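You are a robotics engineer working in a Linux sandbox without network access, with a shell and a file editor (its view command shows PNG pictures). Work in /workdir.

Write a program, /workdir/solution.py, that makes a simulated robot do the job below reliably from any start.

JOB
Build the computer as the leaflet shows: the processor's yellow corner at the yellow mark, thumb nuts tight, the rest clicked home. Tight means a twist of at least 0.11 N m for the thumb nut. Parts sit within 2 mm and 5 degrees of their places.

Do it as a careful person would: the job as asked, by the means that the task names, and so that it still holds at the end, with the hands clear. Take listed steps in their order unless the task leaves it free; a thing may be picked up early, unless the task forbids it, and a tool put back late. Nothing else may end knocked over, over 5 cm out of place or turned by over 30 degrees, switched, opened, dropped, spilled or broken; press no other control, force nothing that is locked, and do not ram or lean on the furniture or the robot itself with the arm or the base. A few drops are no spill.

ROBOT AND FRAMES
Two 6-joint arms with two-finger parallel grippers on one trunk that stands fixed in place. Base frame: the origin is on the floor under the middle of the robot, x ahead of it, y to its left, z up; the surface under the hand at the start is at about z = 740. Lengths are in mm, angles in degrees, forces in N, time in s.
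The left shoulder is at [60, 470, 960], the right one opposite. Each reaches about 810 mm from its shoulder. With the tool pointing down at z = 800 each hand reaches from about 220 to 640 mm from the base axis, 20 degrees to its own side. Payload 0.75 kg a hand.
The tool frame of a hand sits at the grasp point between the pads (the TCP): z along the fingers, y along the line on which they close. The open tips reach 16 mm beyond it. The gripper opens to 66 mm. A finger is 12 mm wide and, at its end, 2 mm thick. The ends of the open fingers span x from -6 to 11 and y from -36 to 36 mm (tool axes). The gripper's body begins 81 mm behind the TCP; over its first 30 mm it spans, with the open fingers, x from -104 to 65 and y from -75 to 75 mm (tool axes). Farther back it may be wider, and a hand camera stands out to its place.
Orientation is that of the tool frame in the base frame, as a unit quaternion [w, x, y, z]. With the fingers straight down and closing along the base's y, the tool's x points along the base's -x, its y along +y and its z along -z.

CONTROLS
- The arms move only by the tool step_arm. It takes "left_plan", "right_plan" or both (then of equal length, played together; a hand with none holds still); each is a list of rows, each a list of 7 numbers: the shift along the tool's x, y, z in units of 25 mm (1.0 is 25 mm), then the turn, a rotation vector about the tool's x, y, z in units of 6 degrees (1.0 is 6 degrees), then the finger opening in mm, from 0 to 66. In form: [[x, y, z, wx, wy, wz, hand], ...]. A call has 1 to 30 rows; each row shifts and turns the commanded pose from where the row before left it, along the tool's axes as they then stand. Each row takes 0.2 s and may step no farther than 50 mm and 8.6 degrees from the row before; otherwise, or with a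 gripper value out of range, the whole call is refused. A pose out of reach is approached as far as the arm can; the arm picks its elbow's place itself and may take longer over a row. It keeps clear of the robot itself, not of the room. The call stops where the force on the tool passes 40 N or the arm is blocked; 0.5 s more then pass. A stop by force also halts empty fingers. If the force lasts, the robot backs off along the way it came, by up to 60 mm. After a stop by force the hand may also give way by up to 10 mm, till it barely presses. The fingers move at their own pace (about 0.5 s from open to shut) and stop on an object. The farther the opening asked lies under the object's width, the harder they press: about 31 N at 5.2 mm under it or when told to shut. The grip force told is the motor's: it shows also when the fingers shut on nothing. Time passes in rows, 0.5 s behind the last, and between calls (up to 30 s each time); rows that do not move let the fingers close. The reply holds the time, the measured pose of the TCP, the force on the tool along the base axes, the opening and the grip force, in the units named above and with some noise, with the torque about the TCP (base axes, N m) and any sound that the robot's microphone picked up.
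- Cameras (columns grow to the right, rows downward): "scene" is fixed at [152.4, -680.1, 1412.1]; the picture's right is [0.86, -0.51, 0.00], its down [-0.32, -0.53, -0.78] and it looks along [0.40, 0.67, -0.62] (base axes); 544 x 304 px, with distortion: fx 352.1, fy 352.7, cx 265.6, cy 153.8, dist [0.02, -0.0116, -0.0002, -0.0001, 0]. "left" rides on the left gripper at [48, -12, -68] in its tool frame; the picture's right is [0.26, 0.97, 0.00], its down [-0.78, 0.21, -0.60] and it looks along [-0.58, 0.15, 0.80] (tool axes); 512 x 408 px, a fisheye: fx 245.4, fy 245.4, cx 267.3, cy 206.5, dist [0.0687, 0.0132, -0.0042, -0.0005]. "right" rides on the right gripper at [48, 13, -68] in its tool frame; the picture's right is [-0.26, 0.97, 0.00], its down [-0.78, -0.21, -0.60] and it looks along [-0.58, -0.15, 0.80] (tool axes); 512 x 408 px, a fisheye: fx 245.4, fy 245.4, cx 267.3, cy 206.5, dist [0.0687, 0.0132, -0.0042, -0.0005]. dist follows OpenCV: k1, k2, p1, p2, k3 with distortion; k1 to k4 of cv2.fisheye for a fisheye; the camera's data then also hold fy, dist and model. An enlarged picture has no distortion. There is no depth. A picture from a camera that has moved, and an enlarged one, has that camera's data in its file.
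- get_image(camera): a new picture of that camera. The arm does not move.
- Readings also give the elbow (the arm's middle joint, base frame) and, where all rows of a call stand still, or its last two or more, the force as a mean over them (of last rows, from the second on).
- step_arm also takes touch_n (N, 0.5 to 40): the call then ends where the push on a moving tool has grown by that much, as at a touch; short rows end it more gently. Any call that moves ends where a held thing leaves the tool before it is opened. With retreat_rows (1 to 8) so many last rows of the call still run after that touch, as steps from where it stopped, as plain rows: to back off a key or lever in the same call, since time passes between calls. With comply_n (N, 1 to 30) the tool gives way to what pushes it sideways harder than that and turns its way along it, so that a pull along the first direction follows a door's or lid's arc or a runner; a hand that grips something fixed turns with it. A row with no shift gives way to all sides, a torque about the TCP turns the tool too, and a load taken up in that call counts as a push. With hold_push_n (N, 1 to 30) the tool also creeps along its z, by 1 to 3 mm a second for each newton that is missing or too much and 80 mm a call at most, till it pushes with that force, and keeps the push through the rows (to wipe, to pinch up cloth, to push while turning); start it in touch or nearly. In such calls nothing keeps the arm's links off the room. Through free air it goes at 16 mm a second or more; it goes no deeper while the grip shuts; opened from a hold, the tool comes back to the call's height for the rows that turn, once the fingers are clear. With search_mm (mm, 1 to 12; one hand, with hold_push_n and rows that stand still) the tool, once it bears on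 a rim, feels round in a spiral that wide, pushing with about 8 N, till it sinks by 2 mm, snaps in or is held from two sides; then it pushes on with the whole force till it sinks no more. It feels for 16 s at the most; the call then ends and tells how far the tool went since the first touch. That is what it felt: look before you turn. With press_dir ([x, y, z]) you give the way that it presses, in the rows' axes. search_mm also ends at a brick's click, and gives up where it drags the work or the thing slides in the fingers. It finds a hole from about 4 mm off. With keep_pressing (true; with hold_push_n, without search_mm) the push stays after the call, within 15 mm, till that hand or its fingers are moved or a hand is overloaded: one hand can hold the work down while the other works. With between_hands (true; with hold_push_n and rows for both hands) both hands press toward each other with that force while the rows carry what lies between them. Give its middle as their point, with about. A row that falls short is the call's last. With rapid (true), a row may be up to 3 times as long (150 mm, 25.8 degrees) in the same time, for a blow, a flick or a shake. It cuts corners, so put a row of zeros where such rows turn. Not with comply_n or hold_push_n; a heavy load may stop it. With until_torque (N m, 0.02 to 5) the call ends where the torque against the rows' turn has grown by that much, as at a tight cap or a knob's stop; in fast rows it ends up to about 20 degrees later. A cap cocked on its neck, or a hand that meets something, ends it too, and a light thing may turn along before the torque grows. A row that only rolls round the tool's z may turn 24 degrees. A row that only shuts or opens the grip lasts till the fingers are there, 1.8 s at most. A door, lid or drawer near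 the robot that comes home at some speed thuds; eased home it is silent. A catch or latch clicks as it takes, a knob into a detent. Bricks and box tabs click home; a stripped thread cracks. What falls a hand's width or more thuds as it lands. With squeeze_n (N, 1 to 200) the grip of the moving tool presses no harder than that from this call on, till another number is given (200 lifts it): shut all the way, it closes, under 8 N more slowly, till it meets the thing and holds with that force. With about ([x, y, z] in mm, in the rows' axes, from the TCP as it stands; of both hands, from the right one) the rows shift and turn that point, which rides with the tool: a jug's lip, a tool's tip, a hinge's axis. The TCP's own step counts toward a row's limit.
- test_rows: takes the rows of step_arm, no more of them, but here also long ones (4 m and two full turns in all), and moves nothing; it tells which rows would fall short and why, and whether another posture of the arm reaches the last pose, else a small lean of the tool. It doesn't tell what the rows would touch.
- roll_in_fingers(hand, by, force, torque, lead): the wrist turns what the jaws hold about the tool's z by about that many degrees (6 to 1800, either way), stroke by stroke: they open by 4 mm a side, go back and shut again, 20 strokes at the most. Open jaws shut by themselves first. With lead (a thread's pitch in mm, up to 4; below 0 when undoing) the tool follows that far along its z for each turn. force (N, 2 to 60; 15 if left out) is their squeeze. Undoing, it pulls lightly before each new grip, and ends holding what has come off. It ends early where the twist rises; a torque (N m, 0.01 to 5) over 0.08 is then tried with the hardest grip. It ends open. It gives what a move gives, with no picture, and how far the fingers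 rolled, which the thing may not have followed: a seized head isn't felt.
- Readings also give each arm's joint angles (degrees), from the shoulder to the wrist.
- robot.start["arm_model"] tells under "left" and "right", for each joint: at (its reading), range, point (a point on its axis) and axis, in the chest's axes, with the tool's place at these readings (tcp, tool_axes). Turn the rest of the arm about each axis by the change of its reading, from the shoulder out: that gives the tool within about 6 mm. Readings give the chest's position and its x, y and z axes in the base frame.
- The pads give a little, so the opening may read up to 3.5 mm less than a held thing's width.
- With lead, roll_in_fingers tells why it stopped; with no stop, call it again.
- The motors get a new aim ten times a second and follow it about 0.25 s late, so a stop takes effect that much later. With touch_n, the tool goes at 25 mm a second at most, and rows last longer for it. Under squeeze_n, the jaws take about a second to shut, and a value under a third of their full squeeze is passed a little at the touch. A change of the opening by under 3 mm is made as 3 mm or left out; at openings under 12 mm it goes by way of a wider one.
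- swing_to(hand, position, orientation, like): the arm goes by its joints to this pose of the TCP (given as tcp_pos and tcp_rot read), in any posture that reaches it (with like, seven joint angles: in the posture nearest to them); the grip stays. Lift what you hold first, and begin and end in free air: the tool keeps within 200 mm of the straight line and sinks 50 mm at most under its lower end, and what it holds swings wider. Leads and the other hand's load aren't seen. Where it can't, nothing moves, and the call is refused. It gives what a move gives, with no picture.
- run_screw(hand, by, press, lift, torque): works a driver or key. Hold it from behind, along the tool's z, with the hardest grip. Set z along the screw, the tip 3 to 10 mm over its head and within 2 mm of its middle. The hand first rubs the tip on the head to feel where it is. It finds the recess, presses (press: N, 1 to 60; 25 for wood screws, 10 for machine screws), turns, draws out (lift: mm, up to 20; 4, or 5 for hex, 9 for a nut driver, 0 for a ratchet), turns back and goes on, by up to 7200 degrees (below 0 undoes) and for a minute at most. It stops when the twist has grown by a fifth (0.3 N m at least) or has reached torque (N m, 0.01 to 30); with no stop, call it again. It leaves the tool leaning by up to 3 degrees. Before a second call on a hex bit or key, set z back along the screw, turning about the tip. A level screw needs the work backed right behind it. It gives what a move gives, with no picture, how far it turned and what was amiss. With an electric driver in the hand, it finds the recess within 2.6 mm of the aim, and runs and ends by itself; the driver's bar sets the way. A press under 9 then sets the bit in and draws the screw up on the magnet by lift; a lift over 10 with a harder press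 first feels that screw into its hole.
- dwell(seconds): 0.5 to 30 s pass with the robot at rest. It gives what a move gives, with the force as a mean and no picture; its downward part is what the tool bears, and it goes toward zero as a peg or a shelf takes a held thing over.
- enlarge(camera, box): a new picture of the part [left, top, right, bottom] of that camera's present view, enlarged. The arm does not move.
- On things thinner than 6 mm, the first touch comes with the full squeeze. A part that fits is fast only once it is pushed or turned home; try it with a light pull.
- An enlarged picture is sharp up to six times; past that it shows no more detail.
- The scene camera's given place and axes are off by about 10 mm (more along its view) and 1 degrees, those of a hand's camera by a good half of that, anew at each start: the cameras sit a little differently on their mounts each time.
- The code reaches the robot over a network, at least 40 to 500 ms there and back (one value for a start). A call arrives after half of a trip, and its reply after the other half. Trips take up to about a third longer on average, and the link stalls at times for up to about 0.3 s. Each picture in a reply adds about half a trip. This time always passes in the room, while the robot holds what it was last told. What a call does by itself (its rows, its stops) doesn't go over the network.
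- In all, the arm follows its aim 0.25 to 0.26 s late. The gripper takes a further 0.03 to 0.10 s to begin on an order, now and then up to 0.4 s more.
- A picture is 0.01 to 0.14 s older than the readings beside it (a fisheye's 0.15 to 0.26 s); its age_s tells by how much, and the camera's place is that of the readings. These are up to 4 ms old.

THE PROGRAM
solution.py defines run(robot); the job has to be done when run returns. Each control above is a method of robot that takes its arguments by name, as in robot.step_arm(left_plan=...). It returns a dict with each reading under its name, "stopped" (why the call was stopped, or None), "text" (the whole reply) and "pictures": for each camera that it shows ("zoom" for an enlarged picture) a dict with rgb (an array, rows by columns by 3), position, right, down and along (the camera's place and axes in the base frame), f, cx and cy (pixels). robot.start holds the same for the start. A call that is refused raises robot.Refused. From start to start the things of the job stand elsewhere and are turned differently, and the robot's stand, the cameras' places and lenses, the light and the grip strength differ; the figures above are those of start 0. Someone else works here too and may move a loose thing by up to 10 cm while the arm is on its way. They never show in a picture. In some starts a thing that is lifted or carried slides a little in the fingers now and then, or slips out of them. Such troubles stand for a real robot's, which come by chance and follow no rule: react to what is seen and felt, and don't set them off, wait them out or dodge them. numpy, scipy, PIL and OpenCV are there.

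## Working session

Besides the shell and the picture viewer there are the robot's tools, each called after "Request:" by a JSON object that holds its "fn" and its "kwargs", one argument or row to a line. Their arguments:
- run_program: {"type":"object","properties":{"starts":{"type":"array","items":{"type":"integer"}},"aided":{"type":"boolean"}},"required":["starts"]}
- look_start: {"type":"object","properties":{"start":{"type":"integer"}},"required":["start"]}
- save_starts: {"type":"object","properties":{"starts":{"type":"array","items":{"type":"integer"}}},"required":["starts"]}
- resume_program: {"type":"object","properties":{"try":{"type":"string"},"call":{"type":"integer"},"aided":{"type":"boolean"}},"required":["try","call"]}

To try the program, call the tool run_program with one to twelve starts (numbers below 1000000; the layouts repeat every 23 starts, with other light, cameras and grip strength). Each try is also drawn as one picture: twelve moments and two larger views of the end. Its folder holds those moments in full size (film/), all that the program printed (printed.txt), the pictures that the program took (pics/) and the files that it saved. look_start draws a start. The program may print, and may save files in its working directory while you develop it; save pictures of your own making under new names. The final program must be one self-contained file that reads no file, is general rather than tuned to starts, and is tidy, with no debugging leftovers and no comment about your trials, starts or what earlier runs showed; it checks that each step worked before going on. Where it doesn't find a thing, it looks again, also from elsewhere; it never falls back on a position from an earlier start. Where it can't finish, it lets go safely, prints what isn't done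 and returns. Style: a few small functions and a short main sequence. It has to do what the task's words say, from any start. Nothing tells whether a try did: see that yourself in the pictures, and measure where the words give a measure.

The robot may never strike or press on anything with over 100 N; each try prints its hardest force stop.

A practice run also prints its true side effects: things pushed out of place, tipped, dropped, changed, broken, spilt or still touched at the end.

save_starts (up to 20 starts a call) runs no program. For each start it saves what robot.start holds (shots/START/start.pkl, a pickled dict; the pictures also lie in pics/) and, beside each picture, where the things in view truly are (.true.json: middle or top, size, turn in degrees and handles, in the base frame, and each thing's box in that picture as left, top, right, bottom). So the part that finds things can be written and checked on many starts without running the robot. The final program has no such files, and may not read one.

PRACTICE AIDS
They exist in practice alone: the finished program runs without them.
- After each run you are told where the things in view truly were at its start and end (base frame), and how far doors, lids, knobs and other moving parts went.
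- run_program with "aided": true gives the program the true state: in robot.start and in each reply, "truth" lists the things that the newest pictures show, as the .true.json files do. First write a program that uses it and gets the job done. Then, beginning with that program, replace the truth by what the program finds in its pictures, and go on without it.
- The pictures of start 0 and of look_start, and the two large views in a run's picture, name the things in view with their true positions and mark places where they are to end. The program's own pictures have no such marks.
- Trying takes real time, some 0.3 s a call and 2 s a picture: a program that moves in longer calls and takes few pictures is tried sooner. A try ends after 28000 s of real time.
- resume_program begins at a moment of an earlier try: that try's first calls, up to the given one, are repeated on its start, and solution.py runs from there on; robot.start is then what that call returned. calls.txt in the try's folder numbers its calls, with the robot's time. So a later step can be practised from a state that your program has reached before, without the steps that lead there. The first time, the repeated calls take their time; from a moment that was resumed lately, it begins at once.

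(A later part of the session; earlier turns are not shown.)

```bash
cd /workdir/dev; ls -la src; cat build.py; cat h.py; cat x8.py; cat src/k_main.py
```

```text
total 144
drwxr-xr-x 2 agent agent  4096 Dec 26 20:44 .
drwxr-xr-x 9 agent agent  4096 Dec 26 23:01 ..
-rw-r--r-- 1 agent agent  9214 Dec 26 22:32 a_geom.py
-rw-r--r-- 1 agent agent 10728 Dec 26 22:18 b_vision.py
-rw-r--r-- 1 agent agent 15149 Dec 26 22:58 c_kit.py
-rw-r--r-- 1 agent agent  2884 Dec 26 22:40 d_kin.py
-rw-r--r-- 1 agent agent 15288 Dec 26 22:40 e_arm.py
-rw-r--r-- 1 agent agent  9159 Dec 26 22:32 f_scene.py
-rw-r--r-- 1 agent agent  9450 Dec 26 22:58 f_search.py
-rw-r--r-- 1 agent agent 15510 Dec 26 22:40 g_plan.py
-rw-r--r-- 1 agent agent 15156 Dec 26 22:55 h_skills.py
-rw-r--r-- 1 agent agent  2806 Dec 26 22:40 i_screw.py
-rw-r--r-- 1 agent agent  5859 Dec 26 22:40 j_drag.py
-rw-r--r-- 1 agent agent  4742 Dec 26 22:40 k_main.py
# python build.py experiment.py [run-folder checkpoint]
import sys,glob,pickle,base64,zlib
src=''.join(open(f).read() for f in sorted(glob.glob('/workdir/dev/src/*.py')))
res=None
if len(sys.argv)>2:
    d=glob.glob('/workdir/runs/%s*'%sys.argv[2])[0]; ck=pickle.load(open(d+'/ck.pkl','rb'))[sys.argv[3]]
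    res=base64.b64encode(zlib.compress(pickle.dumps(ck))); print('resume',d.split('/')[-1],'call',ck[0])
open('/workdir/solution.py','w').write(src+open('/workdir/dev/h.py').read()+'RESUME=%r\n'%res+open('/workdir/dev/xc.py').read()+open(sys.argv[1]).read())


# ======== development harness
import pickle, base64, traceback, time, zlib
np.set_printoptions(precision=2,suppress=True,linewidth=200)
class Counted:
    def __init__(s, robot, n): s._r=robot; s.n=n; s.start=robot.start; s.Refused=robot.Refused; s.last=robot.start; s.t=0; s.truth={}
    def __getattr__(s,k):
        f=getattr(s._r,k)
        def g(**a):
            if k!='test_rows': s.n+=1
            if time.time()-T0>WALL: raise RuntimeError('wall limit')
            r=f(**a)
            if 'time_s' in r: s.last=r; s.t=r['time_s']
            extra=[l for l in r['text'].split('\n') if l.strip() and not l.startswith(('left_','right_','time_s','chest','left joints allow','right joints allow','stops so far'))]
            if extra and k not in ('get_image','enlarge'): SAY.append('   #%d %s: '%(s.n,k)+' | '.join(extra)[:260])
            if 'truth' in r: s.truth=r['truth']
            return r
        return g
def get_state(scene):
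    ix={id(p):i for i,p in enumerate(scene.parts)}
    arms=[dict({k:v for k,v in vars(a).items() if k not in ('robot','held','grasp','sample')},sample=dict(a.sample,rgb=np.zeros(a.sample['rgb'].shape[:2]+(0,))),held=ix.get(id(a.held)),grasp=dict(vars(a.grasp)) if a.grasp else None) for a in scene.arms]
    parts=[{k:v for k,v in vars(p).items() if k not in ('shape','kind')} for p in scene.parts]
    rest={k:v for k,v in vars(scene).items() if k not in ('robot','arms','parts','bench','leaflet')}
    return pickle.dumps((arms,parts,rest))
def set_state(blob,robot=None):
    arms,parts,rest=pickle.loads(blob)
    scene=Scene.__new__(Scene); scene.robot=robot; vars(scene).update(rest)
    scene.bench, scene.leaflet = Body(BENCH, frame()), Body(LEAFLET, frame())
    scene.parts=[Part(kind, home) for kind in KINDS.values() for home in kind.homes]
    for p,d in zip(scene.parts,parts): vars(p).update(d)
    scene.arms=[]
    for d in arms:
        a=Arm.__new__(Arm); a.meeting=False; a.mishaps=[]; vars(a).update(d); a.robot=robot
        a.held=None if d['held'] is None else scene.parts[d['held']]
        if d['grasp']: a.grasp=Grasp.__new__(Grasp); vars(a.grasp).update(d['grasp'])
        scene.arms.append(a)
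    return scene
LOG=[]; CK={}; G={}
def snap(label,shots=()):
    sc=G['scene']
    LOG.append((sc.robot.n,label,[({k:v for k,v in vars(s).items() if k not in ('slopes','rgb','hands')},cv2.imencode('.jpg',s.rgb,[1,96])[1]) for s in shots],get_state(sc)))
SAY=[]
def say(*a):
    r=G['scene'].robot; SAY.append(' '.join(map(str,['[%d %.0fs]'%(r.n,r.t),*[round(float(x),2) if isinstance(x,(float,np.floating)) else x for x in a]])))
def checkpoint(name):
    sc=G['scene']
    sc.arms[0].call('dwell',seconds=0.5)
    CK[name]=(sc.robot.n,get_state(sc)); say('checkpoint',name)
def run(robot):
    try:
        if RESUME:
            n,blob=pickle.loads(zlib.decompress(base64.b64decode(RESUME)))
            r=Counted(robot,n); G['scene']=set_state(blob,r)
        else:
            r=Counted(robot,0); G['scene']=Scene(r)
        experiment(G['scene'])
    except Exception: SAY.append(traceback.format_exc(limit=-6)); print(traceback.format_exc(limit=-1)[-200:])
    finally:
        say('end'); open('say.txt','w').write('\n'.join(SAY)+'\n'); pickle.dump(LOG,open('log.pkl','wb')); pickle.dump(CK,open('ck.pkl','wb'))
def experiment(scene):
    if not RESUME: begin(scene); take_stock(scene,survey(scene)); scene.k=0; scene.bad=[]
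    for k,seat in list(enumerate(STEPS[:LAST]))[scene.k:]:
        if k in (5,6,8) and 4 in scene.bad or k==4 and 3 in scene.bad: scene.bad.append(k); continue
        if k in (1,9): bring_within_reach(scene,STEPS[1:9] if k==1 else STEPS[9:],100 if k==1 else LEEWAY)
        ok=do_step(scene,STEPS[k:]); say('STEP',k,ok,'wall %.0f cpu %.0f'%(time.time()-T0,time.process_time()))
        scene.k=k+1
        if not ok: scene.bad.append(k)
        if not ok: let_go(scene)
        checkpoint('s%d'%k)
        if not ok and k==0: break
    let_go(scene)
    print('failed steps',scene.bad)
T0=time.time()
LAST=16; WALL=5400


# ---------------------------------------------------------------- the job

def free_hand(scene, arm):
    """Draw a hand clear; it keeps a part that it holds, unless that has clicked home."""
    if arm.held and arm.clicked:
        arm.held.clicked, arm.held = True, None
    if not arm.held and arm.opening == 0 and arm.width > 2:
        arm.grip(arm.width + 11)
    arm.regain()
    if arm.meeting:
        withdraw(scene, arm)
    elif arm.tool[2, 3] < 120:
        arm.move(shifted(arm.tool, 35 * Z), 5)


def recover(scene, trouble):
    """Free both hands, note where they met with trouble, and look where the plate is."""
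    say('TROUBLE', trouble); snap('trouble')
    for arm in scene.arms:
        arm.mishaps.append(arm.tool)
    for _ in range(4):
        try:
            for arm in scene.arms:
                free_hand(scene, arm)
            for arm in scene.arms:
                if arm.held:
                    check_hold(scene, arm)
            return find_build(scene)
        except Trouble as more:
            say('TROUBLE2', more)


def let_go(scene):
    """Put down what is still held, and take both hands out of the way."""
    for arm, _ in product(scene.arms, range(3)):
        try:
            if arm.held:
                put_away(scene, arm)
        except Trouble as trouble:
            recover(scene, trouble)
    for arm in scene.arms:
        with suppress(Trouble):
            if arm.held:
                arm.lower(shifted(arm.tool, (16 - arm.tool[2, 3]) * Z), PINCH, 0)
                release(arm)
        with suppress(Trouble):
            park(scene, arm)


def choose(scene, steps):
    """Of the parts that fit the first of these steps, the one that leaves the easiest ones for the later steps."""
    seats = [seat for seat in steps if seat.name == steps[0].name]
    parts = [part for part in scene.named(steps[0].name) if not part.fitted]
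    starts = [Stop(scene, part, part.kind.usual) for part in parts if len(parts) > 1]
    costs = {(seat, start.part): min(Carry(scene, start, scene.goal(seat), seat.force, 6).cost, 6) if start.part.seen else 9
             for seat in seats for start in starts}
    return min(permutations(parts), key=lambda order: sum(
        costs.get(pair, 0) * (1.1 if pair[0] is steps[0] else 1) for pair in zip(seats, order)))[0]


def misfit(part, goal):
    """How far a part's foot is beside and above a goal, and how far the corners are off for its lean."""
    goal = part.like(goal)
    *aside, height = gap(part.pose, goal)[:3]
    return np.hypot(*aside), height, np.linalg.norm(gap(part.pose, goal)[3:])


def in_seat(scene, seat, part):
    """Whether a part is in its seat, but for a last push or turn."""
    aside, height, lean = misfit(part, scene.goal(seat))
    if part.kind.name == 'thumb nut':
        return aside < 4.5 and -RUN - 3 < height < seat.inside + 1.5 and lean < 10
    if seat.force:
        return part.clicked or (aside < 2.5 and -2.5 < height < seat.inside + 1 and lean < 8)
    return aside < 2 and -2.5 < height < 1.6 and lean < 3.5


def secure(scene, seat, part):
    """Tighten a part or click it home, and check that it is."""
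    host, goal = scene.named(seat.host)[0], part.like(scene.goal(seat))
    if part.kind.name == 'thumb nut':
        goal = shifted(goal, -RUN * Z)
        arm, slipped, left = screw(scene, part, goal, np.clip(misfit(part, goal)[1] + 1.5, 0, RUN), host)
        scene.track_build(scene.other(arm), 3)
        part.pose = goal = shifted(part.like(scene.goal(seat)), -RUN * Z)
        seen = inspect(scene, arm, part, host)
        say('screwed', slipped, left, seen, misfit(part, goal))
        if not (slipped and left < 0.8 or seen and misfit(part, goal)[1] < (2.5 if slipped else 1.5)):
            raise Trouble('the thumb nut is not down')
    elif seat.force and not part.clicked and not push_home(scene, part, seat, host):
        raise Trouble('the %s does not click' % part.kind.name)
    part.pose, part.sure, part.fitted = goal, True, True


def do_step(scene, steps):
    """Do the first of these steps; after any trouble, look afresh and go on from what is there."""
    seat, part = steps[0], choose(scene, steps)
    for arm in scene.arms:
        arm.mishaps = []
    for _ in range(8):
        try:
            if not part.sure and not scene.holder(part):
                find(scene, part)
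            if scene.holder(part) or not in_seat(scene, seat, part):
                install(scene, seat, part)
            if not in_seat(scene, seat, part):
                raise Trouble('the %s does not sit right' % seat.name)
            secure(scene, seat, part)
            return True
        except Trouble as trouble:
            recover(scene, trouble)
    return False
```

```bash
cd /workdir/dev; cat xc.py; cat src/h_skills.py
```

```text
import os,re
def start_number(): return int(re.findall(r'\d+',os.getcwd())[-1])


# ---------------------------------------------------------------- picking and placing

def begin(scene):
    """Find the kit and each camera's place in the first pictures."""
    shots = [Shot(arm.sample, arm.tool @ arm.eye) for arm in scene.arms]
    for arm, shot in zip(scene.arms, shots):
        scene.calibrate_eye(arm, [shot])
        shot.pose = arm.tool @ arm.eye
    scene.find_kit(shots)
    for arm, shot in zip(scene.arms, shots):
        for _ in range(2):
            shot.pose = arm.tool @ arm.eye
            scene.locate(arm, [shot])
        snap('begin', [shot])


SURVEY = ((-100, 300, -10, 0, 0), (60, 270, -10, 30, 70), (-110, 90, -45, 10, -80), (60, 60, -45, 35, 0))


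def survey(scene):
    """Look over the whole bench with both hands."""
    shots = []
    for arm in scene.arms:
        side = np.sign(SHOULDER[arm.side][1])
        for x, y, azimuth, tilt, roll in SURVEY:
            travel(scene, arm, viewpoint(arm, np.array([x, y * side, 0]), azimuth * side, tilt, roll * side, 300))
            shots += scene.look(arm)
            snap('survey', shots[-1:]); say(arm.errors[:11], arm.margin(arm.tool))
    return shots


def take_stock(scene, shots):
    """Check which parts are where the kit keeps them, and search the shots for the others."""
    for part in scene.parts[1:]:
        part.seen = spot(scene, part, shots, anywhere=False)
    for part in scene.parts[1:]:
        if not part.seen:
            spot(scene, part, shots)


def study(scene, part):
    """Measure a part from two sides, starting from a rough idea of its place; tells whether it is there."""
    shots, rays = [], []
    for _ in range(4):
        arm = approach(scene, part, lambda azimuth, tilt: abs(tilt - 30) / 60
                       + sum(max(0, 2 - angle(ray, aimed(azimuth, tilt)[:, 2]) / 25) for ray in rays))
        before = part.middle
        shots += scene.look(arm, part.middle, part.shape.radius + 15)
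        snap('study', shots[-2:])
        if not spot(scene, part, shots):
            return False
        rays = rays * bool(np.linalg.norm(part.middle - before) < 15) + [unit(part.middle - shots[-1].pose[:3, 3])]
        if len(rays) > 1 and (part.kind.rest is not None or np.abs(gap(part.pose, part.rested)).max() > 5):
            reconsider(scene, part, shots[-4:])
        fit = trace(scene, part, shots[-4:])
        say('study', fit.score, part.middle, part.pose[:3, 2], heading(part.pose[:3, 0]))
        if len(rays) > 1 and fit.score > 0.55:
            return True
    return fit.good


def find(scene, part):
    """Find a loose part where it was last seen, or else anywhere on the bench."""
    if part.seen and study(scene, part):
        return
    part.seen = False
    if not (spot(scene, part, survey(scene)) and study(scene, part)):
        part.seen = False
        raise Trouble('the %s is not to be seen' % part.kind.name)


def find_build(scene):
    """See where the plate has got to after it may have been pushed far."""
    arm = approach(scene, scene.parts[0], lambda azimuth, tilt: tilt / 60)
    if not any(scene.track_build(arm, spread) for spread in (6, 15, 35)):
        raise Trouble('the plate is not to be seen')
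    scene.track_build(arm, 2)


def close_in(scene, arm, part, grasp, way, spread):
    """Bring the open fingers round a part from 45 mm off along a way, with a look at each stage."""
    for distance, doubt in ((20, np.diag(spread) ** 2), (0, np.diag(np.add(spread, 0.3) / 3) ** 2)):
        shots = scene.look(arm, part.middle, part.shape.radius, without=[part])
        fit, _ = scene.measure(part, shots, doubt)
        say('pick look', fit.score, fit.change); snap('pick', shots)
        if fit.score < 0.3 or (distance and not spot(scene, part, shots[:1], anywhere=False)):
            part.sure = False
            raise Trouble('the %s is not where it was' % part.kind.name)
        arm.move(shifted(part.pose @ grasp.pose, distance * way), 6)


def grab(arm, tool, width):
    ok = arm.settle(shifted(tool, 0.4 * Z), within=(1.0, 0.9, 1.0), tries=8)
    say('at grasp', ok, gap(arm.tool, tool))
    if np.linalg.norm(arm.miss(tool, PINCH)) > 3.5:
        raise Trouble('something is in the way of the fingers')
    arm.grip(0)
    say('gripped', arm.width, gap(arm.tool, tool), arm.force)
    if not width - 4.5 < arm.width < width + 4:
        raise Trouble('the fingers did not close as they should')


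def pick(scene, arm, part, grasp):
    """Grip a part and lift it, unless it is held already."""
    if not arm.held:
        arm.opening = gape(grasp)
        travel(scene, arm, shifted(part.pose @ grasp.pose, 45 * Z))
        close_in(scene, arm, part, grasp, Z, [3, 3, 0.5, 0.7, 0.7, 3])
        part.rested, part.sure = part.pose, False
        grab(arm, part.pose @ grasp.pose, grasp.width)
        arm.hold(part, grasp)
        arm.move(shifted(arm.tool, 25 * Z), 5)


def check_hold(scene, arm):
    scene.measure_held(arm, scene.look(arm, arm.held.middle, arm.held.shape.radius + 12))


def withdraw(scene, arm):
    """Draw an open hand back from its meeting with the other one."""
    arm.move(backed(arm.tool, STAND_OFF), 8)
    arm.meeting = False
    park(scene, arm)


def hand_over(scene, part, giver, held, grasp, meeting):
    """Take a part up with one hand and pass it to the other one in the air."""
    taker = scene.other(giver)
    say('HAND OVER', giver.side, untwist(held.pose), untwist(grasp.pose), untwist(meeting))
    pick(scene, giver, part, held)
    park(scene, taker)
    travel(scene, giver, meeting)
    check_hold(scene, giver)
    tool = part.pose @ grasp.pose
    if hands_room((giver, giver.grasp), (taker, grasp)) < -2 or taker.margin(tool) < 0:
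        raise Trouble('the %s has slid in the fingers' % part.kind.name)
    taker.opening = gape(grasp)
    travel(scene, taker, backed(tool, STAND_OFF), shoo=False)
    taker.meeting = True
    scene.measure(part, scene.look(taker, part.middle, part.shape.radius + 12), np.diag([4, 4, 4, 2, 2, 2]) ** 2)
    taker.move(backed(part.pose @ grasp.pose, 45), 8)
    close_in(scene, taker, part, grasp, -tool[:3, 2], [2.5, 2.5, 2.5, 1.5, 1.5, 1.5])
    grab(taker, part.pose @ grasp.pose, grasp.width)
    taker.hold(part, grasp)
    giver.held, giver.meeting, taker.meeting = None, True, False
    giver.grip(gape(held))
    withdraw(scene, giver)
    check_hold(scene, taker)


def foot(arm):
    """Where the held part's foot is in the tool frame."""
    return inv(arm.grasp.pose)[:3, 3]


def sight(scene, arm, goal, host):
    """Measure the held part against what it goes into, with both cameras."""
    part = arm.held
    point, radius = (part.middle + goal[:3, 3]) / 2, part.shape.radius + 12
    own = scene.look(arm, point, radius, host=host if len(scene.build()) > 1 else None)
    good = scene.measure_held(arm, own, scene.look(scene.other(arm), point, radius, host=host))
    if not any(eye.located for eye in scene.arms):
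        raise Trouble('the %s is not where it was' % host.kind.name)
    say('sight', good, [eye.located for eye in scene.arms], gap(part.pose, goal), gap(arm.grasp.pose @ frame(PINCH), arm.grasp.meant @ frame(PINCH)))
    return good


def align(scene, arm, goal, host, height):
    """Bring the held part to some height over its goal, by sight."""
    askew = np.clip(40 / arm.held.shape.radius, 0.4, 1.2)
    for _ in range(4):
        sight(scene, arm, goal, host)
        hover, end = shifted(arm.held.like(goal), height * Z), arm.held.like(goal) @ arm.grasp.pose
        if arm.margin(end) < -1 or room(scene, arm, end, arm.width, {arm.held: frame(-999 * Z)}) < -2.5:
            raise Trouble('the %s has slid too far in the fingers' % arm.held.kind.name)
        miss = gap(arm.held.pose, hover)
        if np.hypot(*miss[:2]) < 1.5 and -2 < miss[2] < 3 and np.abs(miss[3:]).max() < askew:
            return
        if np.linalg.norm(miss[:3]) > 5:
            arm.move(shifted(hover, 1.5 * Z) @ arm.grasp.pose, 4)
        ok = arm.settle(hover @ arm.grasp.pose, foot(arm), (1, 1.5, 0.8 * askew), 4)
        say(' settled', ok, gap(arm.held.pose, hover))


def lodged(part, goal, seat):
    """Whether a part is so far into its seat that it can stand there alone."""
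    *aside, height = gap(part.pose, goal)[:3]
    return -2.5 < height < seat.inside and np.hypot(*aside) < (2 if height < 1.5 else 1)


def click_home(arm, point, most):
    for push in range(8, most + 1, 6):
        if not arm.clicked:
            arm.press(point, -push * Z)
            say('press', push, apply(arm.tool, point), arm.force, arm.width, arm.q[1])
    return arm.clicked


def insert(scene, arm, seat, goal, host):
    """Peck the held part into its seat, with a fresh look now and then."""
    part, rng = arm.held, np.random.default_rng()
    arm.clicked, rim = False, seat.entry
    for peck in range(16):
        if peck % 4 == 0:
            align(scene, arm, goal, host, rim + 5)
            goal = part.like(goal)
        aim = shifted(goal, np.r_[rng.normal(size=2) * min(0.07 * peck, 0.9), 0])
        left = arm.lower(aim @ arm.grasp.pose, foot(arm), rim)
        say('peck', peck, gap(part.pose, goal), arm.force)
        if left < seat.inside + 1 or arm.clicked:
            if click_home(arm, foot(arm), seat.force):
                return
            arm.press(foot(arm), -4 * Z)
            if sight(scene, arm, goal, host) and lodged(part, goal, seat):
                return
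        arm.relax(foot(arm))
        rim = seat.entry if peck % 4 == 3 or left > seat.entry - 3 else max(left, min(seat.entry, 5))
        arm.move(shifted(goal, (rim + (5 if rim == seat.entry else 3)) * Z) @ arm.grasp.pose, 4, free=rim == seat.entry)
    raise Trouble('the %s does not go into its place' % part.kind.name)


def push_home(scene, part, seat, host):
    """Click a part home with shut fingertips on its top."""
    top = apply(part.pose, [0, 0, part.kind.top])
    options = []
    for arm, azimuth, tilt, roll in product(scene.arms, range(-180, 180, 15), range(0, 46, 15), (0, 180)):
        R = aimed(azimuth, tilt, roll)
        tip = np.array([2.8 - 4.5 * np.sign(R[2, 0]) * (tilt > 0), 0, 15.5])
        tool = frame(top - R @ tip, R)
        options.append((reach_cost(arm, tool, 4) + tilt / 120, arm, tool, tip))
    for cost, arm, tool, tip in sorted(options, key=lambda option: option[0]):
        if cost < np.inf and room(scene, arm, shifted(tool, -4 * Z), 0, {part: shifted(part.pose, -8 * Z)}) > 1:
            break
    else:
        raise Trouble('no finger reaches the %s' % part.kind.name)
    say('push', arm.side, cost, angle(tool[:3, 2], -Z))
    arm.opening, arm.clicked = 0, False
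    travel(scene, arm, shifted(tool, 15 * Z))
    scene.look(arm, top, 40, host=host)
    arm.settle(shifted(tool, 6 * Z), tip, (1, 2, 2))
    arm.lower(shifted(tool, -2 * Z), tip, 2)
    clicked = click_home(arm, tip, seat.force + 6)
    arm.relax(tip)
    arm.move(shifted(arm.tool, 30 * Z), 5)
    return clicked


def release(arm):
    arm.relax(foot(arm))
    arm.held = None
    arm.grip(gape(arm.grasp))
    arm.move(shifted(arm.tool, 30 * Z), 5)


def inspect(scene, arm, part, host):
    """Measure a part that has been let go, with both cameras."""
    prior, good = np.diag([1.5, 1.5, 2, 2, 2, 2]) ** 2, False
    for eye in (scene.other(arm), arm):
        shots = scene.look(eye, part.middle, part.shape.radius + 10, host=host)
        fit, prior = scene.measure(part, shots, prior)
        good |= fit.good
        snap('inspect %.2f' % fit.score, shots)
    return good


def set_down(scene, arm, pose):
    """Put the held part down on the mat, or back into its holder."""
    part, rng = arm.held, np.random.default_rng()
    rim = 0 if part.kind.rest is not None and part.kind.name != 'thumb nut' else 8
    travel(scene, arm, shifted(pose, (rim + 28) * Z) @ arm.grasp.pose)
    for peck in range(10):
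        check_hold(scene, arm)
        aim = shifted(pose, np.r_[rng.normal(size=2) * 0.15 * peck, -3])
        arm.move(shifted(aim, (rim + 14) * Z) @ arm.grasp.pose, 4)
        arm.settle(shifted(aim, (rim + 12) * Z) @ arm.grasp.pose, foot(arm), (1.5, 1.5, 1.2), 4)
        left = arm.lower(aim @ arm.grasp.pose, foot(arm), rim + 3)
        say('set down', peck, left, gap(part.pose, pose))
        if left < 6:
            break
        arm.relax(foot(arm))
        arm.move(shifted(arm.tool, 6 * Z), 4)
    release(arm)
    part.pose = pose
    part.level()


def put_away(scene, arm):
    """Put the held part down at the best place that its grasp allows."""
    part, start = arm.held, Stop(scene, arm.held, None)
    places = [part.rested] + ([part.home] if part.kind.rest is None else free_spots(scene, part)[:40])
    carry = min((Carry(scene, start, place) for place in places), key=lambda option: option.cost)
    if carry.cost == np.inf:
        raise Trouble('there is no place for the %s' % part.kind.name)
    set_down(scene, arm, carry.end)


def prepare(scene, seat, part):
    """The carry that takes a part to its seat, after any changes of hand or grasp that are needed."""
    for _ in range(4):
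        goal = scene.goal(seat)
        carry = Carry(scene, Stop(scene, part, part.kind.usual), goal, seat.force)
        relay = carry.cost > 4 and part.kind.rest is not None and plan_relay(scene, part, goal, seat.force, min(carry.cost - 1.5, 15))
        if relay:
            say('RELAY', carry.cost, relay.cost, relay.arm.side, untwist(relay.end))
            pick(scene, relay.arm, part, relay.grasp)
            set_down(scene, relay.arm, relay.end)
        elif carry.cost < np.inf:
            return carry
        elif change := plan_hand_over(scene, part, goal, seat.force):
            hand_over(scene, part, *change)
        elif scene.holder(part):
            put_away(scene, scene.holder(part))
        else:
            break
        if not scene.holder(part):
            find(scene, part)
    part.sure = False
    raise Trouble('no hand can take the %s to its place' % part.kind.name)


def install(scene, seat, part):
    """Fetch a part and put it into its seat, while the other hand's camera watches."""
    host, carry = scene.named(seat.host)[0], prepare(scene, seat, part)
    arm, watcher, grasp, place = carry.arm, scene.other(carry.arm), carry.grasp, inv(host.pose) @ carry.end
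    say('INSTALL', part.kind.name, arm.side, carry.cost, untwist(grasp.pose), angle(grasp.pose[:3, 2], -Z), arm.margin(carry.end @ grasp.pose))
    for _ in range(2):
        watch(scene, watcher, part, shifted(host.pose @ place, (seat.entry + 5) * Z), grasp)
        post = watcher.q
        pick(scene, arm, part, grasp)
        travel(scene, arm, shifted(host.pose @ place, (seat.entry + 24) * Z) @ arm.grasp.pose)
        if np.abs(watcher.q - post).max() < 5:
            break
    insert(scene, arm, seat, host.pose @ place, host)
    part.clicked = arm.clicked
    release(arm)
    part.pose = part.like(scene.goal(seat))
    good = inspect(scene, arm, part, host)
    say('DONE', part.kind.name, good, arm.clicked, gap(part.pose, part.like(scene.goal(seat))))
    if not good and not part.clicked:
        raise Trouble('the %s is not to be seen in its place' % part.kind.name)
```

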